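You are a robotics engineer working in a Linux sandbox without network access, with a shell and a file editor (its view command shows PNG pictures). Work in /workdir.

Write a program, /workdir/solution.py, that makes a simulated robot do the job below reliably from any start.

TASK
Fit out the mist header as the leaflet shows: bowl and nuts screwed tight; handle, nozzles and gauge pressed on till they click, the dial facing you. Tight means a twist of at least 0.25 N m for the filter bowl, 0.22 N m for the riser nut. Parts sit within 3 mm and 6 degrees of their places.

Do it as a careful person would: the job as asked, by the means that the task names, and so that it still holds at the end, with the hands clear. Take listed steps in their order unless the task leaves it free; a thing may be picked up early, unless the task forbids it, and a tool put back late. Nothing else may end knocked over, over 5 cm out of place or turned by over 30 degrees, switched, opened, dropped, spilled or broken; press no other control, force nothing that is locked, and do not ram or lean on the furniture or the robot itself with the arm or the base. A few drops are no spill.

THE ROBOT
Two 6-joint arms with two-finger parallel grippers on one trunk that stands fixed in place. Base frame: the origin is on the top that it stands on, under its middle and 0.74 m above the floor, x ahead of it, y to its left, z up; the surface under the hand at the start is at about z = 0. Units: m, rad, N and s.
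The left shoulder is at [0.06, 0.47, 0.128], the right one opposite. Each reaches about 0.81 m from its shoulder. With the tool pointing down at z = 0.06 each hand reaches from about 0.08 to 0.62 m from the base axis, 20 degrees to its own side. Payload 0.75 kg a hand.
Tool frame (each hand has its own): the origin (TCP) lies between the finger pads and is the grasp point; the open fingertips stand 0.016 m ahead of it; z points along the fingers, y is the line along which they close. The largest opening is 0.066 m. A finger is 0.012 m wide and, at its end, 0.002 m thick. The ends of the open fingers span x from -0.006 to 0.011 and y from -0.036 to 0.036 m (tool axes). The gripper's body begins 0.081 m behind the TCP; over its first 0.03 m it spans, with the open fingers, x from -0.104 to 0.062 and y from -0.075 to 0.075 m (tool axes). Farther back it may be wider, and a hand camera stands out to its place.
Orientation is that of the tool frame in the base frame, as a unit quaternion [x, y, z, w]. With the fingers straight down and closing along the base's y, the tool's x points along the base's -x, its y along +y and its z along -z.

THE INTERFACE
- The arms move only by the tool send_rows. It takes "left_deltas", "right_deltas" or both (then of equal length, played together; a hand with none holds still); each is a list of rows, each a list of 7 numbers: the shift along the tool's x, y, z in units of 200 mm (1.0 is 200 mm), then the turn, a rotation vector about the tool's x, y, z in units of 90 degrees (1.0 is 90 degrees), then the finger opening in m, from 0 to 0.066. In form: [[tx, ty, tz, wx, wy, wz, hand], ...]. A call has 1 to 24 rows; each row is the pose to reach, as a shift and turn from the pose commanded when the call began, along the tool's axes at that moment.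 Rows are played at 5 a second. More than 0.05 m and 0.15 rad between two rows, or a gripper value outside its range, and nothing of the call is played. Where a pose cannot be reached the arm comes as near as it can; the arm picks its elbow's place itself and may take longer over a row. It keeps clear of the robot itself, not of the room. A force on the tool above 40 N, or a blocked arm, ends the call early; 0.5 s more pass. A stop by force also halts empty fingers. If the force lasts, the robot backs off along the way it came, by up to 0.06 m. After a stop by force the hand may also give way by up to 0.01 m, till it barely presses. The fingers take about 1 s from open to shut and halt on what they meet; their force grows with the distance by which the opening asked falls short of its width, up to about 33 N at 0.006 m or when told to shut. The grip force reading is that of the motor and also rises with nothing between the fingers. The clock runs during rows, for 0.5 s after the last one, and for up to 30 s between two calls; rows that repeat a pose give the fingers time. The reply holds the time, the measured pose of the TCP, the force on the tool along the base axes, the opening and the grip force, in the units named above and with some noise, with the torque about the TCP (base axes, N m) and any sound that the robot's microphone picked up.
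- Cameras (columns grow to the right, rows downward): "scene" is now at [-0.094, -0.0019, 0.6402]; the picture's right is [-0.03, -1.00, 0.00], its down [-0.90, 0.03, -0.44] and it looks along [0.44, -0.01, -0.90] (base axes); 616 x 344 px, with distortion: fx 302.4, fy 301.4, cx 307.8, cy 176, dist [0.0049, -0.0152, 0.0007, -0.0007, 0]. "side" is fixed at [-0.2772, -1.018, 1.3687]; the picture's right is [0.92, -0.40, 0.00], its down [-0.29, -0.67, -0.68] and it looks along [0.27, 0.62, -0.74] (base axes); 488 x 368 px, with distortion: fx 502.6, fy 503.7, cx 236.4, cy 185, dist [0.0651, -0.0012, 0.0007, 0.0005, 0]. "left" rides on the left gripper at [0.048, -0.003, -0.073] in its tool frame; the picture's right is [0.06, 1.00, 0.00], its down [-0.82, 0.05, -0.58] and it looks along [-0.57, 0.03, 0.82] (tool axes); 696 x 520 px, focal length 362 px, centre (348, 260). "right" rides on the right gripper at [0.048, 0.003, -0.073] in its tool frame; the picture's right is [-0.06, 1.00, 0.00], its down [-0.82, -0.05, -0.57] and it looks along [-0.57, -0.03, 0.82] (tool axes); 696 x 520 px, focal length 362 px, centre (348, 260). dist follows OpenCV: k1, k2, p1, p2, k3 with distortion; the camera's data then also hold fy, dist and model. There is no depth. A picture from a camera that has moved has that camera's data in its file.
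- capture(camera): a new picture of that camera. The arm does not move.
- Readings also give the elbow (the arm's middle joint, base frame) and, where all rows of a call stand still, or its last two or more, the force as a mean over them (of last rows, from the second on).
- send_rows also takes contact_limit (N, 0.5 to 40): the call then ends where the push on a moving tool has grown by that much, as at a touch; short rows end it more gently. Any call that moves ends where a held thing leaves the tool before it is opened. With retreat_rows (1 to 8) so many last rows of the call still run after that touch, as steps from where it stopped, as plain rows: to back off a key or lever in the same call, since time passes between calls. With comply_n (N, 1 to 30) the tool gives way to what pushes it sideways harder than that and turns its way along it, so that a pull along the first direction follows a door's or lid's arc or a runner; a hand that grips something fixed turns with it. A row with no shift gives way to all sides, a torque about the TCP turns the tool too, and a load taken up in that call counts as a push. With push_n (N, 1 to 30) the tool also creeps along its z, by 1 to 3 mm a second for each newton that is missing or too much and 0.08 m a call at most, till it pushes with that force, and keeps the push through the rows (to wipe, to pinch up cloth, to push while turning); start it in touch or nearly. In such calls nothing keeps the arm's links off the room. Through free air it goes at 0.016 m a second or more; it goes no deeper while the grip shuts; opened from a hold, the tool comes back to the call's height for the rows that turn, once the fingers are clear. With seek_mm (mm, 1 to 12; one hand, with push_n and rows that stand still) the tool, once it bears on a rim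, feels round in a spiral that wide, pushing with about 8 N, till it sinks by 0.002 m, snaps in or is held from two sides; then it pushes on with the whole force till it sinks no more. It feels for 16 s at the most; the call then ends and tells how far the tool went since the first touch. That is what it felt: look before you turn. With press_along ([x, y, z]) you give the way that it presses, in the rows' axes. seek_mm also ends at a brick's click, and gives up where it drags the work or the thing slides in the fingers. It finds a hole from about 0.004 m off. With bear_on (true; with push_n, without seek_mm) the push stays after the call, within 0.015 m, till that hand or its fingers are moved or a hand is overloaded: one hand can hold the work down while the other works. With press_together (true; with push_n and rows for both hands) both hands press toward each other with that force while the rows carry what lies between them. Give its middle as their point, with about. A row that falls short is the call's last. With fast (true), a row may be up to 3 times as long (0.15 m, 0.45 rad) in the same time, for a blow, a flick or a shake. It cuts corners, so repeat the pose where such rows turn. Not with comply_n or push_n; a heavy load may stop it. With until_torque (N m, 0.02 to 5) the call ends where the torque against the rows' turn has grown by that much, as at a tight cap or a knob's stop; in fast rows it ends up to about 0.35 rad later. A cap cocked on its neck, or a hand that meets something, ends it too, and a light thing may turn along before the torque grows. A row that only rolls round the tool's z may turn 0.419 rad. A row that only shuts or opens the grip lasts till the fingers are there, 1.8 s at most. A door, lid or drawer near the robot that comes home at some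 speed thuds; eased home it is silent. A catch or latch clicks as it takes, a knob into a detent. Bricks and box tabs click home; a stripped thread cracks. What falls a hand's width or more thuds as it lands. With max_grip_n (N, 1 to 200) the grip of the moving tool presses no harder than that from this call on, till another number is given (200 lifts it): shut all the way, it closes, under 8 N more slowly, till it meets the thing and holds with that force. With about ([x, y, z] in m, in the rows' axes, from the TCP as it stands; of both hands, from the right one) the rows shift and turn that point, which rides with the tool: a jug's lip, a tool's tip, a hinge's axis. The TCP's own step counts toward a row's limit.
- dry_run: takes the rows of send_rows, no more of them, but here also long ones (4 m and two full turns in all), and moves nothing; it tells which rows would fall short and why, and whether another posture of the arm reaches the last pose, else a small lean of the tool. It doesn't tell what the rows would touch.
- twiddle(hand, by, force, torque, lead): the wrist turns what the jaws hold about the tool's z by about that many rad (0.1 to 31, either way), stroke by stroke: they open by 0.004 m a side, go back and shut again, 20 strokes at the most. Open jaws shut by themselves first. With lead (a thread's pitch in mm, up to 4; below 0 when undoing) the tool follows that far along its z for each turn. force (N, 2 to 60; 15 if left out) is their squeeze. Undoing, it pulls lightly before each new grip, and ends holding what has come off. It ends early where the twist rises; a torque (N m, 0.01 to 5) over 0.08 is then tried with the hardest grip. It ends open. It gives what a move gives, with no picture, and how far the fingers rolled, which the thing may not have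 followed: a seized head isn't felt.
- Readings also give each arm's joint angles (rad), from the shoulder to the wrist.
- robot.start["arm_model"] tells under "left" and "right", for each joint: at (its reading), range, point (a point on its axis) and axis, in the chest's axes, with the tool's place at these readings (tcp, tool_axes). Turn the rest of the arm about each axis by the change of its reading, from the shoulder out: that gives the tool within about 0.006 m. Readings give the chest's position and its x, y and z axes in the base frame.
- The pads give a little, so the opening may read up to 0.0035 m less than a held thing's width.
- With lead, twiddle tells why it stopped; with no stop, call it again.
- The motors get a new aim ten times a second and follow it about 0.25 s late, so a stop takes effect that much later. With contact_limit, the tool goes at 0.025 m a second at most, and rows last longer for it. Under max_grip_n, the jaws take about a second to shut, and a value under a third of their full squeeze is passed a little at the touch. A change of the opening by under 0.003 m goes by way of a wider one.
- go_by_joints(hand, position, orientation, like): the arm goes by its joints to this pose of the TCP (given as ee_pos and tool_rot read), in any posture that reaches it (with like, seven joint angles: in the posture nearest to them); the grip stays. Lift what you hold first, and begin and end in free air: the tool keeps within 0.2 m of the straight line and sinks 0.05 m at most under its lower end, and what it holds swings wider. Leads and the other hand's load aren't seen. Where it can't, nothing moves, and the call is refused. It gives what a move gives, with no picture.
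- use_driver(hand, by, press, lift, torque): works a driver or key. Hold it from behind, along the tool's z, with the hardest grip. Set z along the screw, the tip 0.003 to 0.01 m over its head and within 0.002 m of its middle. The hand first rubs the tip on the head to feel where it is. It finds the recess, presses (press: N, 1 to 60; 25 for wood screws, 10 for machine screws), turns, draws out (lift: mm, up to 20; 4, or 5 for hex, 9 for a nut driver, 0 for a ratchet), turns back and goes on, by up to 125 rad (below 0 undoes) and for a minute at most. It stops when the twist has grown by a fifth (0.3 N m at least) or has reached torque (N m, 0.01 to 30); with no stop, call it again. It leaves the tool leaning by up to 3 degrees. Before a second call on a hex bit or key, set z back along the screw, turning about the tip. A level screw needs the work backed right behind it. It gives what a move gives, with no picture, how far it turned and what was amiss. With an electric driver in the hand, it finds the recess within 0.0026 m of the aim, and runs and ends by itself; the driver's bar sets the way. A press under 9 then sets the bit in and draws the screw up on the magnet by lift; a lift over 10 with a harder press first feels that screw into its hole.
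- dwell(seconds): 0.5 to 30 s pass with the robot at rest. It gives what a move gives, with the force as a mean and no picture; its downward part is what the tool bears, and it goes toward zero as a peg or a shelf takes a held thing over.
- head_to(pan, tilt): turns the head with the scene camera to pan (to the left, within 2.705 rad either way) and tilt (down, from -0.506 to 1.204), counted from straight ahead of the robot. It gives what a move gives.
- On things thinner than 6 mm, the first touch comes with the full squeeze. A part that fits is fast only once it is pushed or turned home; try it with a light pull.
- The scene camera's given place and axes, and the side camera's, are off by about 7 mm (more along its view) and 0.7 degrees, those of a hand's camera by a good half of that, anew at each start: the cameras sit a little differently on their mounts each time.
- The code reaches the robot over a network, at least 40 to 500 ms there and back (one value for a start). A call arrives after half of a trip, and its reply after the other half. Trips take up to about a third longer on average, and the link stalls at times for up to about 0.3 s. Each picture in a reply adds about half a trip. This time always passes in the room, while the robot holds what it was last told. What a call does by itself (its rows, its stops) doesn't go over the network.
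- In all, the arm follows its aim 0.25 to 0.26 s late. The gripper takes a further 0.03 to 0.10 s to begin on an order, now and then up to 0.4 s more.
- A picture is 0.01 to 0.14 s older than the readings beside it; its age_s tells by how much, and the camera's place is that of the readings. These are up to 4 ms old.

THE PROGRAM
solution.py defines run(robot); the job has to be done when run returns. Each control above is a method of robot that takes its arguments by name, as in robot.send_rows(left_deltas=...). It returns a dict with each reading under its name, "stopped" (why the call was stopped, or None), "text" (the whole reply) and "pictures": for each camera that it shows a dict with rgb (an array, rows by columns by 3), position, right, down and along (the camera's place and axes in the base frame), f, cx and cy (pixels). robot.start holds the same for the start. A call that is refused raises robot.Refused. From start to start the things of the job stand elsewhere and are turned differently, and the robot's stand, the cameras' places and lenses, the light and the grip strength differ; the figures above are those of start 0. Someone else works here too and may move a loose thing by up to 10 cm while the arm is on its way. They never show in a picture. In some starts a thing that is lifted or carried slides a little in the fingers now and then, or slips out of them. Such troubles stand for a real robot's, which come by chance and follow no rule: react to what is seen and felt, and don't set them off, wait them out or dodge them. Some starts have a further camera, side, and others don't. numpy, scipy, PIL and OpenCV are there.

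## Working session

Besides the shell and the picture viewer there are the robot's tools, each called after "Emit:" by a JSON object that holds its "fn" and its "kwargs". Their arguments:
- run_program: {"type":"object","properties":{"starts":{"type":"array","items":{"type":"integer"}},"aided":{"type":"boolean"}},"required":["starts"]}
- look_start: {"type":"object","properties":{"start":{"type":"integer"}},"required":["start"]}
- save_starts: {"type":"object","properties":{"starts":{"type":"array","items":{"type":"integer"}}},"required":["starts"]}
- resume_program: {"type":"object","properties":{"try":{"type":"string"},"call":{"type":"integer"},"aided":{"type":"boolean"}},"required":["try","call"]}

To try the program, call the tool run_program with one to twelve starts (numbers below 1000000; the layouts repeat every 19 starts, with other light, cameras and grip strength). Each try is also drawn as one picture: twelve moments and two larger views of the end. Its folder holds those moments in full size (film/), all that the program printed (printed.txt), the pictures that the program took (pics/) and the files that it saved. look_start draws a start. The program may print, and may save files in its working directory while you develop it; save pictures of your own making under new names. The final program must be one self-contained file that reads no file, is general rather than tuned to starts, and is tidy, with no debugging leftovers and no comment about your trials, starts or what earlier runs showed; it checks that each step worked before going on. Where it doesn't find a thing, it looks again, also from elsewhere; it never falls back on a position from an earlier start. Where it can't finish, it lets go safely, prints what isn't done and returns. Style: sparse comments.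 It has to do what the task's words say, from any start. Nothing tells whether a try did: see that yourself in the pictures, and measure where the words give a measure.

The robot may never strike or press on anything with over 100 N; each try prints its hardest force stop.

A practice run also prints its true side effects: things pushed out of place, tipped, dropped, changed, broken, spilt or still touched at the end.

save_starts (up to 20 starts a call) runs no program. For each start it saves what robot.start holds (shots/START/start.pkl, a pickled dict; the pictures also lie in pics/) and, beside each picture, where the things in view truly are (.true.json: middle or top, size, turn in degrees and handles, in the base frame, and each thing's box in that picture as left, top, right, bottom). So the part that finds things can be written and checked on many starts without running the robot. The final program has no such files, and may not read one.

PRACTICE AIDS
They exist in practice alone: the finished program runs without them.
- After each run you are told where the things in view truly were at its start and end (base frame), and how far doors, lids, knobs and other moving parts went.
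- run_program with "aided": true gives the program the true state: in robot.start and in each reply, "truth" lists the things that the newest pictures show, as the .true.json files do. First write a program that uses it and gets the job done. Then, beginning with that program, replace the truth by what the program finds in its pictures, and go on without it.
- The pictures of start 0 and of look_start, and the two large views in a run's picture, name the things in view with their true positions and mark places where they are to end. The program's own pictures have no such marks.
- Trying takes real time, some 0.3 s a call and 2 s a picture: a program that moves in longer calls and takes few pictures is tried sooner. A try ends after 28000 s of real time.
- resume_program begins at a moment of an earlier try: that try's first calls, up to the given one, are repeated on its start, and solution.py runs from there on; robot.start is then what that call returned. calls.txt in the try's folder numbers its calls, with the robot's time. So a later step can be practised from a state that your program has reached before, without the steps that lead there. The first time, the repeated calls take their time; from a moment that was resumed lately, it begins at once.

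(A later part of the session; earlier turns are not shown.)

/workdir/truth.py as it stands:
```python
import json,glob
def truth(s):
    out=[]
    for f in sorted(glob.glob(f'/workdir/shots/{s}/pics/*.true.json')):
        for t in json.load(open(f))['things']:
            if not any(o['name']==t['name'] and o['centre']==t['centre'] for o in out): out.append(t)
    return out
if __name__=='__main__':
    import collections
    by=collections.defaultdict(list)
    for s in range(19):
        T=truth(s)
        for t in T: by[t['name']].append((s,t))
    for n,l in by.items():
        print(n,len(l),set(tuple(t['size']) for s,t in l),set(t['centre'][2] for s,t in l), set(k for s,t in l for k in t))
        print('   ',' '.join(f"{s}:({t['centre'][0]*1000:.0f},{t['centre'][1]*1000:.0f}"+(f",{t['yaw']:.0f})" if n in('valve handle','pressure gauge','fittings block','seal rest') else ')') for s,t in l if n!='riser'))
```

```bash
cd /workdir && cut -c1-190 runs/016_start10/log.txt | grep -v "^\[[0-9 ]*\]   down\|  turn " | head -230
```

```text
[7 15] found handle(192,165) bowl(489,418) nut(473,-296) nut(394,-318) nut(408,-252) nozzle(124,-244) seal(248,312) riser(166,-44) riser(154,-87) nozzle(276,-281) nozzle(284,-102) riser(178,
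[7 15] header [386.8  55.    0.   -0.   -0.  -90.4]
[7 15] mount True 0.96/169 [-3.7 -1.7 -0.4 -0.3  0.3 -0.3]
[10 28] self True 0.82/541 [-0.7  6.4 -0.4  0.6 -0.1 -1.1]
[12 32] self True 0.81/438 [ 0.5 -0.1  0.5  0.   0.2  0. ]
[14 37] self True 0.82/412 [ 0.4  0.2  0.2  0.2 -0.  -0. ]
[14 37] mount True 0.93/164 [ 2.7  1.9 -2.3 -0.1 -0.5  0.1]
[19 53] self True 0.88/409 [-5.  12.3  0.1  1.4 -1.6 -1.9]
[21 57] self True 0.88/496 [-1.7 -0.7 -0.4  0.1 -0.1  0. ]
[23 62] self True 0.91/406 [-1.7 -0.9 -0.2 -0.2 -0.2  0. ]
[23 62] === MOVE seal left x -105 from [247.9 309.3  18. ] to [387.5 160.   63.7] tilt -0 yaws 135 135 0.4s
[29 80] check seal True kept 0.86/299 [ 0.2 -1.3  0.2  0.   0.  -0. ] [248.4 307.1  18.2]
[34 86] load True 0.69/237 0.73/252 [ 0.2 -0.   0.5 -0.1 -0.5 -0. ] gap 51.8 TRUE [249. 302.] z48 tilt0 yaw-124.0 is [247.8 306.8  47.6]
[37 91] self True 0.79/199 [-0.2 -0.8  0.1  0.1  0.2  0.2]
[37 91] load True 0.77/265 0.77/266 [ 0.1  0.  -0.1 -0.3 -0.1 -0. ] gap 51.8 TRUE [389. 155.] z92 tilt1 yaw-125.0 is [387.3 159.7  93. ]
[39 93] self True 0.74/201 [-0.2  0.1  0.2  0.2 -0.  -0.1]
[39 93] load True 0.78/265 0.78/266 [-0.   0.   0.1 -0.1 -0.2 -0. ] gap 51.8 TRUE [388. 156.] z87 tilt1 yaw-125.0 is [386.4 160.3  86.9]
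[45 100] self True 0.71/360 [ 0.1 -0.   0.4  0.  -0.2 -0. ]
[45 100] confirm seal True 0.68/129 [-0.6 -0.   0.3  0.4 -0.9 -0. ] TRUE [389. 155.] z64 tilt0 yaw-124.0
[45 100] === MOVE screen left x -105 from [276.  212.5  -0.3] to [387.5 160.   64. ] tilt -0 yaws 135 165 0.1s
[49 106] check screen True kept 0.70/260 [ 0.2  0.1  0.7  0.   0.  -0. ] [276.2 213.3   0.5]
[54 112] load True 0.85/354 0.85/350 [-0.5  0.2  0.5 -0.1  0.1 -0. ] gap 23.9 TRUE [281. 207.] z31 tilt0 yaw-88.0 is [279.2 211.7  30.4]
[57 116] self True 0.78/553 [ 0.2  0.3 -0.2 -0.3 -0.  -0.1]
[57 116] load True 0.65/232 0.66/233 [ 0.2 -0.2 -0.   0.1  0.2 -0. ] gap 23.9 TRUE [390. 155.] z92 tilt1 yaw-59.0 is [387.7 159.3  91.8]
[59 118] self True 0.74/542 [-0.5  0.1 -0.1  0.  -0.  -0.1]
[59 118] load True 0.66/235 0.66/234 [-0.  -0.1 -0.   0.1 -0.  -0. ] gap 23.9 TRUE [390. 155.] z84 tilt0 yaw-59.0 is [387.5 160.2  84.3]
[65 126] self True 0.76/534 [ 0.4  0.   0.1 -0.1  0.1  0.1]
[65 126] confirm screen False 0.84/206 [-3.6  1.2  0.5  0.2  2.8  0. ] TRUE [390. 156.] z64 tilt0 yaw-58.0
[65 126] === MOVE bowl left x -105 from [488.2 414.3   0. ] to [387.5 160.   69. ] tilt -0 yaws 165 165 0.1s
[69 134] check bowl True kept 0.60/244 [ 0.1  0.   0.2  0.   0.  -0. ] [487.1 414.2   0.6]
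[74 142] load True 0.67/343 0.66/337 [ 0.1 -0.3  0.4  0.6  0.7 -0. ] gap 47.7 TRUE [489. 410.] z30 tilt0 yaw-116.0 is [486.9 414.1  30. ]
[77 149] self True 0.81/470 [ 0.9 -0.9  1.4 -0.3 -0.4  0. ]
[77 149] load True 0.63/235 0.68/246 [ 0.2  0.1  0.1 -0.1  0.4  0. ] gap 47.7 TRUE [390. 154.] z153 tilt1 yaw-116.0 is [388.2 159.1 154.1]
[79 151] self True 0.81/456 [-0.8  0.8 -1.4  0.3  0.2 -0.1]
[79 151] load True 0.70/256 0.77/292 [ 0.  -0.   0.2  0.   0.1 -0. ] gap 47.7 TRUE [389. 155.] z145 tilt1 yaw-116.0 is [386.7 160.5 146.1]
[81 154] self True 0.80/456 [-0.1  0.1  0.   0.  -0.  -0. ]
[81 154] load True 0.70/253 0.74/276 [ 0.  -0.   0.   0.   0.1  0. ] gap 47.7 TRUE [389. 155.] z145 tilt1 yaw-116.0 is [386.8 160.4 146.1]
[88 164] stroke 0.0 (-3.4000000000000017, 2.400000000000001)
[168 319] screwed True
[170 322] self True 0.83/487 [-0.2 -0.1  0.2  0.   0.1  0. ]
[170 322] confirm bowl True 0.70/164 [ 0.   0.1  0.5 -0.   0.1  0. ] TRUE [390. 155.] z69 tilt0 yaw-180.0
[170 322] === MOVE riser right x 190 from [154.3 -87.2   8. ] to [ 385.4 -135.    66. ] tilt -0 yaws -105 -165 1.1s
[177 341] check riser True kept 1.00/170 [-0.1  0.1  0.3  0.   0.   0. ] [154.9 -86.    8.3]
[182 347] load True 0.83/101 0.85/103 [-0.7  0.1 -0.2 -0.2  0.1 -0. ] gap 10.4 TRUE [159. -91.] z38 tilt0 yaw-105.0 is [155.2 -84.7  37.5]
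[186 356] self True 0.86/467 [-0.  -0.2  0.1  0.1 -0.   0.1]
[186 356] load True 0.89/112 0.91/115 [ 0.1 -0.1  0.   0.1  0.2 -0. ] gap 10.4 TRUE [ 389. -140.] z90 tilt1 yaw-166.0 is [ 385.3 -135.1   90.3]
[188 358] self True 0.86/469 [-0.2 -0.  -0.1 -0.  -0.  -0. ]
[188 358] load True 0.99/135 0.99/134 [-0.  -0.   0.1  0.   0.  -0. ] gap 10.4 TRUE [ 388. -141.] z82 tilt0 yaw-166.0 is [ 384.7 -135.9   82.1]
[194 366] self True 0.86/430 [ 0.  -0.1  0.8  0.  -0.   0. ]
[194 366] confirm riser True 1.00/181 [-0.2 -0.4 -0.3  0.   0.2 -0. ] TRUE [ 389. -140.] z66 tilt0 yaw-166.0
[194 366] === MOVE riser right x 120 from [167.2 -42.4   7.9] to [385.9 -65.   66. ] tilt -0 yaws -105 180 0.8s
[198 374] check riser True kept 0.99/168 [-0.2 -0.1  0.3  0.   0.   0. ] [166.9 -42.4   8.4]
[203 380] load True 0.87/103 0.87/103 [-0.4 -0.4 -0.1  0.3  0.1  0. ] gap 10.4 TRUE [170. -47.] z38 tilt1 yaw-105.0 is [167.2 -40.4  38.7]
[206 388] self True 0.83/461 [-0.   0.4 -0.1 -0.   0.1 -0.1]
[206 388] load True 0.96/118 0.96/117 [ 0.1  0.1 -0.1 -0.   0.2  0. ] gap 10.4 TRUE [388. -69.] z89 tilt0 yaw179.0 is [384.8 -63.8  88.6]
[208 390] self True 0.83/469 [-0.2  0.2 -0.7 -0.   0.   0.1]
[208 390] load True 0.93/113 0.91/107 [-0.1  0.   0.1 -0.   0.   0. ] gap 10.4 TRUE [390. -70.] z84 tilt1 yaw179.0 is [386.7 -64.7  83.8]
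[214 398] self True 0.85/453 [ 0.2 -0.1  0.4 -0.1  0.  -0.1]
[214 398] confirm riser True 1.00/184 [ 0.3  0.7 -0.3 -0.2  0.2  0. ] TRUE [390. -69.] z66 tilt0 yaw180.0
[214 398] === MOVE riser left x 50 from [179.3   1.4   8. ] to [386.4   5.   66. ] tilt 14 yaws 90 135 0.4s
[219 415] check nozzle False kept 0.98/40 [0. 0. 0. 0. 0. 0.] [ 284.8 -101.5   -0. ]
[221 417] check riser True kept 1.00/218 [-0.1 -0.7 -0.2  0.   0.  -0. ] [179.4  -0.1   7.6]
[226 424] load True 0.88/199 0.88/199 [ 0.4  0.2 -0.4 -0.1  0.8  0. ] gap 10.4 TRUE [181.  -6.] z41 tilt0 yaw-105.0 is [178.4  -0.1  40.3]
[229 428] self True 0.86/307 [-0.9 -0.   0.3  0.   0.   0.1]
[229 428] load True 0.90/149 0.90/149 [ 0.   0.   0.1 -0.   0.   0. ] gap 10.4 TRUE [389.  -1.] z91 tilt1 yaw-61.0 is [386.6   3.3  91.9]
[231 430] self True 0.85/313 [-0.2 -0.2  0.1  0.  -0.  -0. ]
[231 430] load True 0.89/153 0.89/153 [-0.1  0.   0.2  0.  -0.  -0. ] gap 10.4 TRUE [389.   0.] z84 tilt1 yaw-61.0 is [385.9   4.1  84. ]
[237 438] self True 0.87/249 [-0.   0.  -0.2  0.  -0.1 -0. ]
[237 438] confirm riser True 1.00/217 [ 0.5 -0.5 -0.9  0.3  0.3  0. ] TRUE [390.   0.] z66 tilt0 yaw-61.0
[237 438] === MOVE nut right x 190 from [ 407.5 -250.6    0. ] to [ 385.4 -135.    69. ] tilt -0 yaws -150 180 4.6s
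[242 458] check nut False kept 0.35/28 [0. 0. 0. 0. 0. 0.] [ 394.3 -317.5   -0. ]
[242 458] check nut False kept 0.37/43 [0. 0. 0. 0. 0. 0.] [ 407.5 -250.6    0. ]
[244 461] check nut True kept 0.69/150 [-0.1  0.3  2.8  0.   0.  -0. ] [ 407.3 -250.3    2.8]
[249 468] load True 0.67/125 0.68/129 [ 0.2  0.1  0.5 -0.  -0.1 -0. ] gap 33.8 TRUE [ 414. -254.] z31 tilt0 yaw-165.0 is [ 408.1 -249.4   33.4]
[252 473] self True 0.83/305 [-0.4 -0.2 -1.4 -0.1 -0.   0. ]
[252 473] load True 0.53/86 0.43/69 [-0.1 -0.  -0.  -0.  -0.3 -0. ] gap 33.8 TRUE [ 391. -141.] z167 tilt0 yaw164.0 is [ 385.1 -135.9  169.4]
[254 474] self True 0.84/308 [ 0.2 -0.2  1.   0.2 -0.2  0. ]
[254 474] load True 0.58/99 0.49/81 [-0.   0.  -0.  -0.  -0.3 -0. ] gap 33.8 TRUE [ 391. -140.] z163 tilt0 yaw164.0 is [ 385.1 -134.6  165.6]
[268 493] stroke 0.0 (-2.2000000000000006, 3.700000000000002)
[351 650] screwed True
[353 654] self True 0.84/309 [ 0.3 -0.   1.4  0.2 -0.1 -0. ]
[353 654] confirm nut False 0.85/82 [-1.1 -0.3  5.  -1.2 -2.3  0. ] TRUE [ 390. -140.] z69 tilt0 yaw99.0
[353 654] === MOVE nut right x 120 from [ 394.3 -317.5   -0. ] to [385.9 -65.   69. ] tilt -0 yaws -165 180 2.5s
[355 660] check nut False kept 0.31/37 [0. 0. 0. 0. 0. 0.] [ 394.3 -317.5   -0. ]
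[357 663] check nut True kept 0.70/155 [-0.4  2.1  2.2  0.   0.   0. ] [ 393.9 -315.4    2.2]
[362 669] load True 0.62/117 0.59/111 [0.8 0.1 0.3 0.  0.1 0. ] gap 34.7 TRUE [ 401. -320.] z30 tilt0 yaw-43.0 is [ 394.1 -314.5   32.1]
[365 675] self True 0.87/391 [-0.   0.3 -0.9 -0.2  0.1 -0. ]
[365 675] load True 0.44/68 0.51/81 [-0.4 -0.1  0.2  0.   0.1 -0. ] gap 34.7 TRUE [390. -70.] z169 tilt0 yaw-58.0 is [385.2 -64.2 171.1]
[367 677] self True 0.84/381 [-0.2  0.3  0.1 -0.1  0.1 -0.1]
[367 677] load True 0.42/68 0.45/69 [-0.4 -0.   0.3  0.  -0.1 -0. ] gap 34.7 TRUE [389. -71.] z163 tilt0 yaw-58.0 is [385.1 -65.2 165.9]
[378 692] stroke 0.0 (-2.1000000000000005, 3.800000000000002)
[435 824] screwed True
[437 828] self True 0.86/369 [ 0.2 -0.  -0.1 -0.  -0.   0.1]
[437 828] confirm nut False 0.88/85 [-0.9  0.6  4.1 -0.4 -2.  -0. ] TRUE [390. -70.] z69 tilt0 yaw-69.0
[437 828] === MOVE nut right x 50 from [ 472.4 -294.9    0. ] to [386.4   5.   69. ] tilt 14 yaws 150 -120 1.1s
[439 833] check nut False kept 0.30/39 [0. 0. 0. 0. 0. 0.] [ 472.4 -294.9    0. ]
[441 836] check nut True kept 0.71/153 [0.9 1.6 1.9 0.  0.  0. ] [ 473.3 -293.3    1.9]
[446 842] load True 0.66/116 0.73/127 [ 0.3  0.   0.9 -0.1  0.4  0. ] gap 34.0 TRUE [ 479. -300.] z29 tilt0 yaw-18.0 is [ 472.9 -293.9   29.9]
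[450 850] self True 0.84/147 [-0.2  0.2  0.7 -0.   0.1  0. ]
[450 850] load True 0.66/98 0.70/104 [-0.   0.1  0.1  0.   0.2 -0. ] gap 34.0 TRUE [389.   0.] z168 tilt1 yaw72.0 is [385.8   4.5 170.3]
[452 852] self True 0.83/143 [-0.1 -0.2 -0.  -0.1  0.   0. ]
[452 852] load True 0.67/100 0.67/102 [ 0.   0.   0.   0.  -0.1 -0. ] gap 34.0 TRUE [389.   1.] z161 tilt1 yaw72.0 is [385.3   5.  163.4]
[467 871] stroke 0.0 (-3.0000000000000013, 2.800000000000001)
[527 1009] screwed True
[529 1013] self True 0.82/170 [ 0.4  0.6  0.5  0.  -0.1 -0.1]
[529 1013] confirm nut False 0.81/83 [-1.1 -1.   4.5  3.   0.2 -0. ] TRUE [390.   0.] z69 tilt0 yaw58.0
[529 1013] === MOVE nozzle right x 190 from [ 277.1 -278.7   -0.1] to [ 385.4 -135.   150.5] tilt -0 yaws -150 -165 3.1s
[533 1024] check nozzle True kept 0.82/105 [ 0.4 -0.1 -0.1  0.   0.   0. ] [ 276.3 -278.9   -0.2]
[538 1030] load True 0.99/79 0.99/79 [-0.3 -0.   0.3  0.  -0.4  0. ] gap 18.0 TRUE [ 282. -286.] z29 tilt0 yaw-106.0 is [ 277.5 -279.6   29. ]
[541 1036] self True 0.85/311 [-0.3 -0.4 -0.6  0.  -0.1 -0. ]
[541 1036] load True 0.96/46 0.96/46 [ 0.1  0.  -0.  -0.   0.1 -0. ] gap 18.0 TRUE [ 390. -141.] z170 tilt0 yaw-122.0 is [ 386.  -136.5  170.2]
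[543 1037] self True 0.84/312 [-0.4  0.1  0.2  0.1 -0.2  0.1]
[543 1037] load True 0.98/48 0.98/48 [ 0.  0. -0. -0.  0. -0.] gap 18.0 TRUE [ 391. -141.] z164 tilt0 yaw-122.0 is [ 386.1 -135.8  164.3]
[545 1040]   press foot 155.5 [2.  2.1 8.5]
[546 1041]   press foot 154.0 [0.3 1.1 8.5]
[547 1042]   < send_rows {} None ['heard: snap']
[547 1042]   press foot 151.4 [-0.6 -0.1  9.3]
[548 1043]   press foot 150.9 [ 0.   0.9 13.4]
[549 1044]   press foot 150.8 [-0.4  1.4 15.5]
[550 1045]   press foot 150.8 [-0.9 -0.3 18.1]
[554 1049] self True 0.83/314 [-0.3 -0.4  0.4  0.  -0.1 -0.1]
[554 1049] confirm nozzle True 0.92/118 [ 0.2  0.2  0.2  0.7 -0.6  0. ] TRUE [ 390. -140.] z151 tilt1 yaw-122.0
[554 1049] === MOVE nozzle right x 120 from [ 123.9 -244.3   -0. ] to [385.9 -65.  150.5] tilt -0 yaws -105 165 2.0s
[558 1059] check nozzle True kept 0.85/108 [ 0.2  1.  -0.2  0.   0.   0. ] [ 125.5 -242.    -0.2]
[563 1065] load True 0.95/60 0.95/60 [-0.1  0.   0.2  0.4 -0.2  0. ] gap 16.7 TRUE [ 131. -249.] z30 tilt1 yaw146.0 is [ 126.5 -242.8   29.1]
[566 1072] self True 0.85/301 [-0.4  0.3 -0.8 -0.1 -0.1 -0. ]
[566 1072] load True 0.85/29 0.85/28 [ 0.1 -0.1 -0.   0.1  0.   0. ] gap 16.7 TRUE [390. -69.] z168 tilt0 yaw56.0 is [385.9 -64.2 168.4]
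[568 1074] self True 0.87/322 [ 0.2  0.1  0.7  0.  -0.2  0.1]
[568 1074] load True 0.88/30 0.86/30 [ 0.  -0.  -0.1  0.1  0.   0. ] gap 16.7 TRUE [389. -70.] z165 tilt0 yaw56.0 is [384.8 -64.3 165.1]
[570 1078]   press foot 157.5 [-7.  -8.1  1.7]
[571 1078]   < send_rows {} None ['heard: snap']
[571 1078]   press foot 152.2 [0.  3.  9.5]
[572 1079]   press foot 150.9 [ 2.3  2.3 11.2]
[573 1080]   press foot 151.0 [-0.9 -1.8  9.3]
[574 1081]   press foot 150.9 [ 0.7  0.7 14.1]
[575 1082]   press foot 150.9 [ 1.2  0.7 15.6]
[576 1083]   press foot 150.9 [-0.4 -0.2 18.9]
[580 1087] self True 0.87/291 [-0.6  0.   0.2 -0.1 -0.  -0.1]
[580 1087] confirm nozzle True 0.97/127 [-0.7  0.1  0.3  0.6 -0.5  0. ] TRUE [389. -71.] z151 tilt1 yaw55.0
[580 1087] === MOVE nozzle left x 50 from [ 284.8 -101.5   -0. ] to [386.4   5.  150.5] tilt 14 yaws 105 135 1.6s
[587 1109] check nozzle True kept 0.89/122 [ 0.2 -1.4  0.9  0.   0.   0. ] [ 283.7 -101.9    0.8]
[592 1115] load True 0.99/96 0.98/99 [ 0.3  0.   0.7 -0.   0.2  0. ] gap 17.1 TRUE [ 288. -107.] z31 tilt0 yaw127.0 is [ 283.7 -101.4   29.4]
[595 1122] self True 0.82/211 [ 0.1  0.4  0.1 -0.1 -0.1 -0. ]
[595 1122] load True 1.00/30 1.00/29 [ 0.2 -0.   0.  -0.  -0.   0. ] gap 17.1 TRUE [390.   0.] z172 tilt0 yaw157.0 is [386.9   5.  171.8]
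[597 1124] self True 0.82/217 [-0.1 -0.1 -0.1 -0.1 -0.  -0. ]
[597 1124] load True 0.94/30 1.00/31 [ 0. -0. -0. -0. -0.  0.] gap 17.1 TRUE [390.   1.] z166 tilt0 yaw156.0 is [386.6   5.3 165.8]
[599 1127]   press foot 157.5 [ 4.6 -6.3  5.3]
[600 1128]   press foot 157.3 [ 6.4 -8.9  3.8]
[601 1129]   press foot 155.8 [ 4.  -4.4  7.6]
[602 1130]   press foot 153.4 [ 0.6 -0.9  8.6]
[603 1131]   < send_rows {} None ['heard: snap']
[603 1131]   press foot 150.9 [ 1.5 -2.3 12.6]
[604 1132]   press foot 150.8 [-0.9  0.  13.1]
[605 1133]   press foot 150.8 [-0.3  0.6 15.8]
[606 1134]   press foot 150.7 [-1.5  2.  17.2]
[610 1138] self True 0.83/190 [-0.1 -0.   0.  -0.  -0.1  0.1]
[610 1138] confirm nozzle True 0.96/129 [-0.2 -0.1  0.3 -0.7 -0.6 -0. ] TRUE [390.   0.] z151 tilt1 yaw156.0
[610 1138] === MOVE handle left x -190 from [192.7 163.4  -0. ] to [388.1 245.   66. ] tilt -0 yaws 77 90 0.1s
[614 1146] check handle True kept 0.75/199 [ 0.7  2.2 -0.3  0.   0.   0.1] [192.6 165.4  -0.3]
[619 1152] load True 0.67/158 0.86/199 [-1.1 -0.5  0.5  0.8  3.1 -0.7] gap 13.3 TRUE [194. 159.] z30 tilt0 yaw-103.0 is [191.4 165.4  29.2]
[622 1158] self True 0.85/148 [-0.3  0.2  0.3  0.3 -0.  -0.1]
[622 1158] load True 0.71/142 0.69/153 [-0.1 -0.2 -0.3 -0.1 -0.4  0.5] gap 13.3 TRUE [391. 241.] z88 tilt3 yaw-90.0 is [388.4 244.9  88.6]
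[624 1160] self True 0.85/163 [-0.2 -0.8 -1.3  0.   0.  -0.1]
[624 1160] load True 0.73/162 0.74/165 [-0.   0.1 -0.1 -0.   0.  -0.2] gap 13.3 TRUE [390. 241.] z81 tilt3 yaw-90.0 is [388.2 244.7  81.9]
[626 1164]   press foot 69.5 [-0.4 -1.9  3.2]
[627 1165]   press foot 66.8 [ 0.8 -0.6  2.6]
[628 1166]   < send_rows {} None ['heard: snap']
[628 1166]   press foot 64.7 [-0.7  0.1  7.2]
[629 1167]   press foot 64.6 [-1.  -0.4 12.6]
[630 1168]   press foot 64.4 [-2.5  0.3 17.2]
[634 1171] self True 0.77/238 [ 0.2  0.6  1.1 -0.  -0.   0.1]
[634 1171] confirm handle True 0.85/131 [-0.2 -1.2 -1.8  1.9  0.9  0.5] TRUE [390. 240.] z66 tilt0 yaw-90.0
[634 1171] === MOVE gauge left x -25 from [459.5 144.5  -0.1] to [387.  80.  60.] tilt 14 yaws -67 90 0.3s
[639 1189] check gauge True kept 0.69/215 [0.5 0.7 0.4 0.  0.  0.1] [459.  147.2   0.3]
[641 1193] !!! TROUBLE the fingers didn't get round the gauge
[643 1196] === MOVE gauge left x -25 from [459.  147.2   0.3] to [387.  80.  60.] tilt 21 yaws -70 90 0.3s
[647 1202] check gauge True kept 0.76/377 [-0.9  1.9 -1.1  0.   0.   0.5] [458.4 146.8  -0.8]
[652 1209] load True 0.63/229 0.65/236 [-0.5  0.2 -0.8 -1.  -0.   0.6] gap 23.0 TRUE [462. 140.] z28 tilt2 yaw110.0 is [459.3 146.1  28.6]
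[657 1225] self True 0.89/178 [-0.1 -0.5 -0.3 -0.  -0.2 -0.2]
[657 1225] load True 0.79/249 0.79/255 [ 0.3 -0.2 -0.4  0.2  0.   0.1] gap 23.0 TRUE [391.  77.] z85 tilt0 yaw-90.0 is [387.5  80.4  85. ]
[659 1227] self True 0.87/169 [ 0.  -0.1 -0.1  0.1  0.   0.1]
[659 1227] load True 0.77/238 0.78/243 [-0.1 -0.   0.1  0.  -0.  -0. ] gap 23.0 TRUE [390.  78.] z81 tilt0 yaw-90.0 is [386.3  80.7  80.8]
[682 1257]   press foot 57.8 [ 4.  -1.9  2.7]
[683 1258]   press foot 57.7 [-1.5  3.9  6.6]
[684 1259]   press foot 57.7 [-0.8  3.9 10.3]
[685 1260]   press foot 57.3 [-0.2  2.3 12.5]
[686 1261]   press foot 56.9 [-1.3  3.5 14. ]
[687 1262]   press foot 56.2 [ 0.8  1.2 15.2]
[688 1262]   press foot 55.6 [ 0.   0.1 16.5]
[689 1263]   press foot 55.5 [-1.3  1.3 17.1]
[690 1264]   press foot 54.4 [-1.   0.4 16.8]
[691 1265]   press foot 53.5 [ 0.9 -2.7 17.3]
[692 1266]   press foot 52.5 [ 0.4 -1.5 18.4]
[693 1267]   press foot 50.5 [-0.1 -2.9 18.8]
[694 1267] REFUSED send_rows row 1 steps farther than a row can; nothing moved
[694 1267] !!! TROUBLE a move was refused (row 1 steps farther than a row can; nothing moved)
[698 1276] load True 0.38/141 0.61/243 [-1.5 -1.2 -3.9  1.2  4.6 -0.8] gap 23.0 TRUE [ 71. 173.] z18 tilt47 yaw-150.0 is [ 61.2 177.7  19. ]
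[704 1283] check gauge False GONE 0.24/91 [0. 0. 0. 0. 0. 0.] [ 60. 176.   0.]
[704 1283] !!! TROUBLE the gauge didn't stay where it was set down
[704 1283] cpu 89.508336237
```

View /workdir/runs/016_start10/film.png

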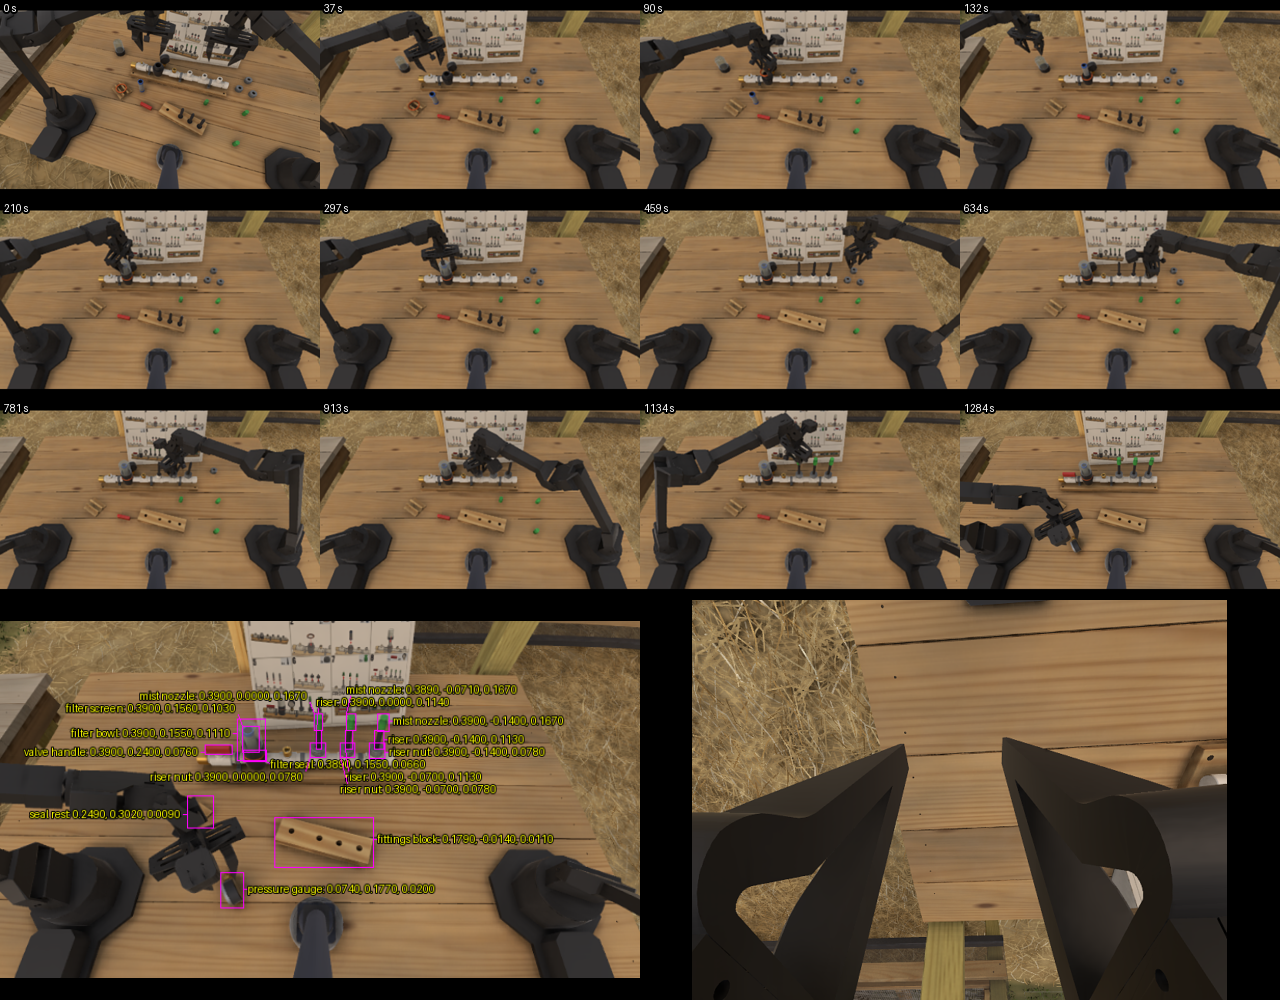

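```bash
cd /workdir && cut -c1-170 runs/016_start10/log.txt | sed -n '/MOVE gauge/,$p' | grep "down\|<" | head -40; echo; grep "  turn\|screwed\|  <" runs/016_start10/log.txt | cut -c1-200 | head -70
```

```text
[660 1230]   down [ 0.7 -0.3  5. ] foot 75.8 [-1.4  1.   9.8]
[661 1231]   down [ 1.2 -1.6  9.7] foot 75.5 [-0.3  1.2 14.6]
[663 1233]   down [0.8 0.7 6.9] foot 75.4 [ 0.1  0.5 11.5]
[664 1235]   down [ 0.8  0.5 10.4] foot 75.3 [-0.4  1.  14.6]
[666 1237]   down [1.7 0.3 9. ] foot 75.3 [-0.1  2.1 14.2]
[668 1239]   down [ 0.4 -1.3 10.9] foot 75.1 [ 0.8  1.4 15.5]
[670 1242]   down [ 0.6 -1.7 10. ] foot 74.8 [ 0.6 -1.  14.3]
[672 1244]   down [-0.3 -1.8  9.6] foot 74.7 [-1.4  0.7 13.7]
[673 1246]   down [-0.6 -2.  11.6] foot 74.6 [-1.6  1.4 13.7]
[675 1248]   down [ 2.1 -0.8  7.5] foot 74.5 [ 0.3  0.9 13.4]
[676 1249]   down [ 1.9 -2.3 11.3] foot 74.3 [ 1.8 -0.4 14.1]
[678 1252]   down [ 1.3 -2.5  9.6] foot 73.1 [-0.9 -0.4 12.6]
[679 1253]   down [ 1.4 -3.   9.8] foot 72.8 [ 0.5 -1.9 13.5]
[681 1256]   down [ 1.5  0.7 -2.2] foot 60.8 [ 1.5 -0.6  1.8]
[700 1279]   down [ 0.4  1.3 -0.7] foot -3.7 [0.8 0.9 2.1]
[704 1283] !!! TROUBLE the gauge didn't stay where it was set down

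[161 312]   turn 19.48 tq 0.20 [ 1.2 -0.1 -1.5] [-2.9  2.4 -9.4] base 0.12
[162 313]   turn 19.51 tq 0.25 [ 1.2 -0.2 -1.5] [ 2.2 -0.4 -6.8] base 0.13
[163 314]   turn 19.53 tq 0.38 [ 1.1 -0.3 -1.5] [ -1.2   1.  -10.8] base 0.13
[164 315]   turn 19.55 tq 0.49 [ 1.  -0.2 -1.5] [ 2.8 -2.6 -6.7] base 0.13
[168 319] screwed True
[343 639]   turn 19.49 tq 0.19 [ 0.6  0.5 -0.1] [ 1.8  0.6 -2. ] base 0.11
[344 640]   turn 19.52 tq 0.27 [ 0.5  0.5 -0.1] [ 2.3  0.7 -2. ] base 0.11
[345 641]   turn 19.54 tq 0.33 [ 0.5  0.5 -0.1] [ 2.4  0.3 -2.3] base 0.11
[346 642]   turn 19.57 tq 0.38 [ 0.6  0.7 -0.2] [-2.8 -4.4  0.4] base 0.11
[347 643]   turn 19.59 tq 0.54 [ 0.7  0.8 -0.2] [2.  0.9 0.1] base 0.11
[351 650] screwed True
[393 731]   turn 3.96 tq 0.07 [0.1 2.6 0.3] [-5.6 -6.8 -0.6] base 0.10
[411 781]   turn 12.76 tq 0.08 [1.9 2.1 0.2] [-2.4 -1.9  0.2] base 0.09
[427 814]   turn 18.75 tq 0.20 [ 0.8 -0.1  0.4] [-6.9 -8.2 -0.4] base 0.11
[428 815]   turn 18.78 tq 0.26 [0.7 0.  0.4] [7.1 7.7 0.6] base 0.11
[429 816]   turn 18.80 tq 0.30 [0.7 0.1 0.4] [-2.3 -4.5  1.4] base 0.11
[430 816]   turn 18.83 tq 0.41 [0.8 0.1 0.5] [-6.2 -8.1 -0.2] base 0.11
[431 818]   turn 18.85 tq 0.49 [0.7 0.  0.3] [6.  7.7 0. ] base 0.11
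[435 824] screwed True
[496 956]   turn 12.49 tq 0.11 [-0.3  2.7  0.2] [5.6 7.9 7. ] base 0.11
[502 971]   turn 14.47 tq 0.10 [-0.5  2.9  0.9] [6.3 7.6 8.3] base 0.11
[509 988]   turn 17.43 tq 0.10 [1.7 2.  0.1] [-3.9 -4.3 -4.9] base 0.11
[523 1002]   turn 18.93 tq 0.78 [ 2.2  1.  -0. ] [-0.4 -5.7 -0.5] base 0.11
[527 1009] screwed True
[547 1042]   < send_rows {} None ['heard: snap']
[571 1078]   < send_rows {} None ['heard: snap']
[603 1131]   < send_rows {} None ['heard: snap']
[628 1166]   < send_rows {} None ['heard: snap']
```

```bash
cd /workdir && cut -c1-190 runs/016_start6/log.txt | head -110; echo; cut -c1-190 runs/016_start2/log.txt | grep -A12 -B25 -m1 "TROUBLE"
```

```text
[7 15] found nut(161,-315) nut(-5,-337) gauge(29,170) seal(93,264) handle(400,233) nut(97,27) riser(157,-221) riser(176,-133) nozzle(419,-177) riser(167,-178) nozzle(264,-259) nozzle(384,-14
[7 15] header [290.7  33.5  -0.    0.    0.  -90. ]
[7 15] mount True 0.69/122 [-2.2  2.6 -3.5 -0.1 -0.  -0.1]
[10 27] self True 0.82/566 [ -3.1 -16.5   3.6  -2.1   3.3   0.6]
[12 32] self True 0.80/452 [-3.1  1.4  0.1 -0.1  0.6  0.1]
[14 37] self True 0.85/416 [-1.1 -0.1 -0.2  0.1  0.2  0.1]
[14 37] mount True 0.98/172 [-1.1 -0.2 -2.3 -0.  -0.3 -0.1]
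[19 53] self True 0.87/517 [ 6.1 -8.6 -5.3 -2.7 -5.9 -0.5]
[21 57] self True 0.89/520 [ 2.  -0.3  1.  -0.2  0.  -0. ]
[21 57] check nozzle False kept 1.00/51 [0. 0. 0. 0. 0. 0.] [ 383.3 -139.7   -0. ]
[23 62] self True 0.91/398 [ 1.3 -1.3  0.4 -0.1 -0.3 -0.1]
[23 62] === MOVE seal left x -105 from [ 92.5 264.3  18. ] to [290.7 138.5  63.7] tilt -0 yaws 90 135 0.3s
[30 82] check seal True kept 0.81/278 [-0.3 -0.9  1.   0.   0.   0. ] [ 92.5 263.7  19.2]
[35 87] load True 0.60/203 0.63/212 [-0.1  1.1  0.3 -0.2 -0.2 -0. ] gap 52.8 TRUE [ 92. 281.] z49 tilt0 yaw-63.0 is [ 93.3 263.7  49.1]
[38 93] self True 0.81/225 [-0.3  0.5  0.3  0.4  0.1  0.1]
[38 93] load True 0.78/259 0.78/259 [ 0.1  0.1 -0.   0.1 -0.2  0. ] gap 52.8 TRUE [289. 157.] z90 tilt1 yaw-18.0 is [289.8 140.1  90.9]
[40 95] self True 0.77/222 [ 0.7  0.2 -0.6 -0.   0.1  0.1]
[40 95] load True 0.81/269 0.80/268 [ 0.  -0.   0.   0.1  0.   0. ] gap 52.8 TRUE [290. 156.] z85 tilt1 yaw-18.0 is [291.2 138.9  84.9]
[41 97]   down [ 1.1  0.2 -0.5] foot 74.4 [ 0.5 -0.1  2.1]
[42 98]   down [0.8 0.4 3.6] foot 68.0 [ 0.2  2.  10.6]
[43 100]   down [0.9 0.3 6.2] foot 67.9 [-1.3  3.8 17.3]
[45 102]   down [ 0.3 -0.9  5.7] foot 68.0 [-1.8 -0.4 14.6]
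[46 103]   down [ 0.3 -0.9  6.4] foot 68.1 [-1.9  0.9 15.4]
[48 105]   down [0.3 0.2 6.3] foot 68.0 [-1.9  1.7 15.7]
[49 106]   down [0.2 0.2 6.3] foot 68.0 [-2.7  2.9 15.1]
[51 109]   down [-0.3 -1.1  6.3] foot 68.0 [-2.5  0.  16. ]
[52 110]   down [-0.3 -1.1  6.3] foot 68.0 [-2.2  0.6 15.2]
[54 112]   down [ 1.2 -0.3  6.3] foot 68.0 [-1.1  0.9 16.3]
[55 114]   down [ 1.1 -0.2  6.2] foot 67.9 [-1.7  1.9 15.6]
[57 116]   down [-0.4 -0.2  6.2] foot 67.9 [-1.5  2.  15.7]
[58 117]   down [-0.4 -0.2  6.2] foot 67.9 [-3.2  1.6 16.1]
[60 119]   down [ 0.8 -1.3  6.4] foot 68.1 [-1.7  1.8 13.8]
[62 122]   down [1.2 0.5 6.2] foot 67.9 [-1.1  2.4 16.2]
[63 123]   down [1.2 0.6 6.3] foot 68.0 [-1.7  3.1 15.8]
[65 125]   down [-0.7 -0.4  6.3] foot 68.0 [-1.3  3.2 15.5]
[66 126]   down [-0.6 -0.5  6.2] foot 67.9 [-2.6  3.8 15.6]
[68 128]   down [ 1.6 -0.6  6.2] foot 67.9 [-0.1  0.4 15.7]
[69 130]   down [ 1.7 -0.8  6.2] foot 67.9 [ 0.8 -0.4 14.4]
[71 132]   down [-0.4  1.1  6.2] foot 67.9 [-3.4  2.8 16.9]
[72 133]   down [-0.4  1.1  6.3] foot 68.0 [-1.9  3.7 16.3]
[74 135] self True 0.80/218 [-0.2 -0.5  0.6 -0.1 -0.1 -0. ]
[74 135] load True 0.77/255 0.77/254 [-0.2  0.   0.8 -0.2  4.   0. ] gap 52.8 TRUE [289. 155.] z90 tilt6 yaw-19.0 is [290.6 138.4  93.2]
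[76 137] self True 0.76/220 [-0.6  0.4 -0.3  0.  -0.2  0.1]
[76 137] load True 0.80/267 0.79/264 [ 0.2  0.  -0.4 -0.1  1.   0. ] gap 52.8 TRUE [289. 156.] z87 tilt2 yaw-19.0 is [289.8 139.2  87.3]
[77 139]   down [-0.7 -0.5  0.7] foot 78.0 [-0.1 -0.4  3.2]
[78 140]   down [-0.4 -0.5  0.8] foot 68.8 [-0.3 -0.1  5.4]
[79 142]   down [-0.5 -0.4  6.9] foot 68.7 [-3.9  2.9 18. ]
[81 144]   down [ 0.2 -1.2  5.2] foot 68.8 [-0.9  0.4 13.8]
[82 145]   down [ 0.1 -1.2  7.1] foot 68.8 [-2.7  0.9 16.1]
[84 147]   down [-0.2 -0.3  7. ] foot 68.9 [-3.4  2.4 17.1]
[85 148]   down [-0.1 -0.3  7.1] foot 68.8 [-1.9  0.9 17.2]
[87 151]   down [-0.  -0.9  6.7] foot 68.4 [-1.6  1.4 15.6]
[88 152]   down [ 0.  -1.   6.7] foot 68.4 [-2.9  1.4 16. ]
[90 154]   down [ 0.5 -0.7  7.2] foot 68.9 [-2.4  1.9 16. ]
[91 155]   down [ 0.5 -0.7  7.2] foot 68.9 [-3.2  2.3 16.7]
[93 158]   down [-0.5  0.4  6.7] foot 68.4 [-2.8  4.  16.7]
[94 159]   down [-0.5  0.3  6.8] foot 68.5 [-3.7  3.5 16.9]
[96 161]   down [ 0.6 -1.5  6.7] foot 68.4 [-1.2  0.1 14.7]
[97 162]   down [ 0.7 -1.5  6.9] foot 68.6 [-1.6  1.  14.7]
[99 164]   down [0.6 0.4 6.9] foot 68.6 [-1.7  3.2 17.9]
[100 166]   down [0.5 0.5 6.9] foot 68.6 [-2.9  2.3 17.6]
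[102 168]   down [-1.2 -0.6  6.4] foot 68.1 [-2.2  1.6 15.8]
[103 169]   down [-1.3 -0.5  6.5] foot 68.2 [-2.8  1.8 13.3]
[105 172]   down [ 1.5 -1.1  7.2] foot 68.9 [-1.6  1.4 15.4]
[106 173]   down [ 1.6 -1.1  7. ] foot 68.7 [-0.9  1.4 15.6]
[108 175]   down [-0.7  0.6  6.9] foot 68.6 [-3.8  3.5 18.9]
[109 176]   down [-0.8  0.8  6.9] foot 68.6 [-4.6  3.6 18.6]
[111 178] self True 0.76/199 [ 0.1 -0.1  0.2  0.1 -0.1  0.2]
[111 178] load True 0.74/241 0.75/246 [-0.1  0.   0.3 -0.2  4.   0. ] gap 52.8 TRUE [290. 155.] z91 tilt6 yaw-19.0 is [290.9 138.4  93. ]
[113 180] self True 0.64/183 [-0.7  0.4 -0.9 -0.1 -0.1 -0.2]
[113 180] load True 0.78/256 0.80/262 [ 0.2 -0.  -0.4 -0.2  0.7  0. ] gap 52.8 TRUE [289. 157.] z86 tilt2 yaw-19.0 is [289.7 139.7  86.5]
[114 182]   down [-0.6 -0.3  0.5] foot 77.0 [ 1.  -0.9  2.4]
[115 183]   down [-0.8 -0.1  1.7] foot 68.7 [-0.7  1.   7.8]
[116 185]   down [ 0.1 -0.1  6.9] foot 68.6 [-3.7  2.7 15.6]
[118 187]   down [-0.8 -0.1  7.1] foot 68.8 [-3.9  3.1 17. ]
[119 188]   down [-0.1 -0.   6.9] foot 68.6 [-4.6  1.8 15.7]
[121 190]   down [-0.4  0.6  6.8] foot 68.5 [-2.9  2.9 16.1]
[122 191]   down [-0.4  0.6  6.9] foot 68.6 [-6.7  7.8 13.4]
[124 194]   down [-0.6 -0.9  6.9] foot 68.6 [-3.5  1.6 16. ]
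[125 195]   down [-0.6 -0.8  6.8] foot 68.6 [-5.1  3.  16.3]
[127 197]   down [ 0.2 -0.3  7.4] foot 69.1 [-4.1  2.3 16.9]
[128 199]   down [ 0.2 -0.2  7.4] foot 69.1 [-2.7  2.4 15.8]
[130 201]   down [-0.8  0.3  6.9] foot 68.6 [-3.9  3.5 16. ]
[132 203]   down [ 0.3 -1.7  6.9] foot 68.6 [-2.4  2.5 16.5]
[133 204]   down [ 0.3 -1.6  6.9] foot 68.6 [-1.5  0.9 14.6]
[135 206]   down [0.6 0.4 7. ] foot 68.7 [-3.9  3.5 17.8]
[136 208]   down [0.5 0.5 7.2] foot 68.9 [-3.6  4.9 17.4]
[138 210]   down [-1.5 -0.9  6.9] foot 68.6 [-4.9  3.3 16.7]
[139 212]   down [-1.5 -0.9  6.9] foot 68.6 [-4.8  4.1 16. ]
[141 214]   down [ 1.5 -1.1  7. ] foot 68.8 [-2.6  2.7 15.1]
[142 215]   down [ 1.4 -1.3  7. ] foot 68.7 [-1.5  1.4 15.8]
[144 217]   down [-1.2  1.5  6.8] foot 68.5 [-4.8  4.2 16.4]
[145 219]   down [-1.2  1.5  6.7] foot 68.4 [-4.7  4.9 18.3]
[146 220] !!! TROUBLE the seal didn't go on
[149 228] load True 0.18/59 0.73/233 [ 0.1  0.  -0.2 -0.9  9.9  0.1] gap 52.8 TRUE [418. 434.] z9 tilt10 yaw-49.0 is [419.3 416.4  15. ]
[151 232]   down [0.8 0.8 9.5] foot 6.5 [-9.1  2.5 22.8]
[155 235] === MOVE seal left x -105 from [420.5 417.   -0.4] to [290.7 138.5  63.7] tilt -0 yaws -180 135 0.5s
[159 243] check seal True kept 0.82/280 [ 0.7 -0.4  0.2  0.   0.  -0. ] [420.5 419.1  -0.3]
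[161 246] !!! TROUBLE the fingers didn't get round the seal
[163 249] === MOVE seal left x -105 from [420.5 419.1  -0.3] to [290.7 138.5  63.7] tilt -0 yaws -180 135 0.5s
[167 255] check seal True kept 0.82/280 [ 1.  -0.9  0.4  0.   0.   0. ] [420.9 418.9  -0.2]
[169 257] !!! TROUBLE the fingers didn't get round the seal
[171 260] === MOVE seal left x -105 from [420.9 418.9  -0.2] to [290.7 138.5  63.7] tilt -0 yaws -180 135 0.5s
[175 266] check seal True kept 0.82/279 [ 1.1 -0.6  0.   0.   0.   0. ] [420.7 419.   -0.4]
[177 268] !!! TROUBLE the fingers didn't get round the seal
[177 268] cpu 21.55696454

[392 762] === MOVE nut right x 190 from [ 151.3 -339.2    0. ] to [ 384.3 -185.8   69. ] tilt -7 yaws -135 179 1.0s
[394 770] check nut False kept 0.33/39 [0. 0. 0. 0. 0. 0.] [ 151.3 -339.2    0. ]
[396 773] check nut True kept 0.54/125 [ 3.1  5.3  1.6  0.   0.  -0. ] [ 154.4 -333.9    1.6]
[398 775] check nut True kept 0.64/140 [-0.4 -0.4 -0.   0.   0.  -0. ] [ 154.  -334.3    1.6]
[403 781] load True 0.65/148 0.63/141 [ 0.2  0.  -0.3  0.   0.2  0. ] gap 34.8 TRUE [ 161. -341.] z31 tilt0 yaw70.0 is [ 154.6 -334.5   32.9]
[406 787] self True 0.88/273 [ 0.  -0.6 -0.1  0.  -0.  -0. ]
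[406 787] load True 0.64/141 0.62/141 [ 0.1  0.  -0.  -0.   0.1 -0. ] gap 34.8 TRUE [ 390. -190.] z171 tilt1 yaw25.0 is [ 384.9 -185.6  173.8]
[408 789] self True 0.88/258 [-0.3  0.2 -0.4 -0.  -0.1  0. ]
[408 789] load True 0.65/141 0.67/166 [-0.  -0.   0.1  0.   0.   0. ] gap 34.8 TRUE [ 390. -190.] z162 tilt0 yaw24.0 is [ 384.6 -186.1  163.9]
[409 792]   down [ 0.4 -0.3 -0.1] foot 153.8 [-0.4  0.9  2.1]
[410 793]   down [ 0.3 -0.3 -1. ] foot 142.9 [0.8 0.9 2.2]
[411 794]   down [0.9 0.2 0.1] foot 133.0 [ 0.9 -0.1  2. ]
[412 796]   down [ 0.9 -0.1 -0.6] foot 122.3 [1.7 1.3 1.8]
[413 797]   down [1.2 0.4 1. ] foot 113.3 [0.9 1.4 2.1]
[414 799]   down [1.5 0.3 0.4] foot 103.7 [0.7 0.5 2.6]
[415 800]   down [1.6 0.5 1.1] foot 94.7 [0.3 1.6 2.8]
[416 801]   down [1.1 0.2 0.3] foot 85.0 [1.4 0.1 1.6]
[417 803]   down [0.3 0.1 2.8] foot 77.8 [ 0.8  0.6 10.7]
[417 803] stroke 0.0 (-2.2000000000000006, 3.600000000000002)
[468 929]   turn 18.82 tq 0.21 [0.6 0.3 1.4] [-2.7 -3.2  1.9] base 0.11
[469 930]   turn 18.84 tq 0.24 [0.5 0.3 1.3] [-1.3 -1.3  2.1] base 0.11
[470 931]   turn 18.86 tq 0.29 [0.6 0.2 1.3] [-3.8 -1.4  1.9] base 0.11
[471 932]   turn 18.88 tq 0.37 [0.6 0.3 1.3] [-2.5 -2.5  3.8] base 0.11
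[472 933]   turn 18.89 tq 0.47 [0.6 0.3 1.3] [0.5 1.1 6. ] base 0.11
[475 936] REFUSED send_rows row 1 steps farther than a row can; nothing moved
[475 936] !!! TROUBLE a move was refused (row 1 steps farther than a row can; nothing moved)
[513 1040] !!! TROUBLE no nut was found
[551 1145] !!! TROUBLE no nut was found
[589 1248] !!! TROUBLE no nut was found
[589 1248] cpu 60.525845797
```

```bash
cd /workdir && cat viz.py mont.py data.py; ls runs/016_start6/pics | head; ls shots | tr '\n' ' '
```

```text
from mont import *
def draw(view,lines,k=2,offs=None,box=None):
    im=cv2.resize(np.clip(view.rgb,0,255).astype(np.uint8)[:,:,::-1],None,fx=k,fy=k,interpolation=cv2.INTER_CUBIC)
    im=np.ascontiguousarray(im)
    cols=[(255,0,255),(255,255,0),(0,255,255),(0,255,0)]
    for j,line in enumerate(lines):
        px=line if isinstance(line,np.ndarray) else view.project(line.points)
        for p in px: cv2.circle(im,tuple(np.round(((p+0.5)*k-0.5)*8).astype(int)),7,cols[j%4],-1,cv2.LINE_AA,3)
    if box is not None:
        x0,y0,x1,y1=[int(max(v,0)*k) for v in box]; im=im[y0:y1,x0:x1]
    return im
import sys,pickle,cv2,numpy as np
def mont(ims,out,cols=2,scale=1):
    h=max(i.shape[0] for i in ims); w=max(i.shape[1] for i in ims)
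    ims=[cv2.copyMakeBorder(i,0,h-i.shape[0],0,w-i.shape[1],0) for i in ims]
    while len(ims)%cols: ims.append(ims[0]*0)
    m=np.vstack([np.hstack(ims[i:i+cols]) for i in range(0,len(ims),cols)])
    if scale!=1: m=cv2.resize(m,None,fx=scale,fy=scale,interpolation=cv2.INTER_AREA if scale<1 else cv2.INTER_CUBIC)
    cv2.imwrite(out,m)
def lab(im,t):
    im=np.ascontiguousarray(im); cv2.putText(im,str(t),(4,18),0,0.6,(0,255,255),2); return im
import pickle
from sol import *
from truth import truth
NAMES={"filter seal":SEAL,"filter screen":SCREEN,"filter bowl":BOWL,"riser":RISER,"riser nut":NUT,"mist nozzle":NOZZLE,"valve handle":HANDLE,"pressure gauge":GAUGE}
HP={(.34,.10):(0,1,4),(.39,0):(2,),(.44,.15):(3,11),(.39,-.05):(5,12),(.29,.05):(6,),(.29,.10):(7,17),(.34,.05):(8,),(.44,0):(9,14),(.39,.05):(10,16,18),(.39,.15):(13,),(.34,0):(15,)}
Hs={s:upright((*p,0),-np.pi/2) for p,l in HP.items() for s in l}
class Fk:
    def __init__(s,st): s.start=st

np.set_printoptions(linewidth=200,suppress=True,precision=2)
def things(s): return [(NAMES[t['name']],upright((*t['centre'][:2],t['foot_top_z'][0]),t['yaw']*DEG)) for t in truth(s%19) if t['name'] in NAMES]
def scene_views():
    out=[]
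    for s in range(19):
        st=pickle.load(open(f'/workdir/shots/{s}/start.pkl','rb')); out.append((s,st['pictures']['scene'],joined(Arm(Fk(st),h).shape for h in('left','right'))))
    for s in (4,9,11,14):
        out+=[(s,p,Shape()) for p in pickle.load(open(f'/workdir/runs/005_start{s}/rec.pkl','rb'))['shots'] if p['cam']=='scene']
    for s,p,arms in out:
        v=View(p); v.free=uncovered(v,arms)>0; H=spot_header(v)
        if H is None: print('NO HEADER',s); continue
        if norm(gap(H,Hs[s])[:3])>.012: print('header off',s,gap(H,Hs[s])*1e3)
        v.camera=Hs[s]@inverse(H)@v.camera
        yield s,v
def hand_views(step=1):
    for x in pickle.load(open('/workdir/partviews.pkl','rb'))[::step]:
        v=View(x['pic']); v.camera=x['tool']@x['M']; hide_fingers(v,x['tool'],.066); yield x['st'],v
000_left.json
000_left.png
000_right.json
000_right.png
000_scene.json
000_scene.png
000_side.json
000_side.png
009_scene.json
009_scene.png
0 1 10 11 12 13 14 15 16 17 18 2 3 4 5 6 7 8 9 
```

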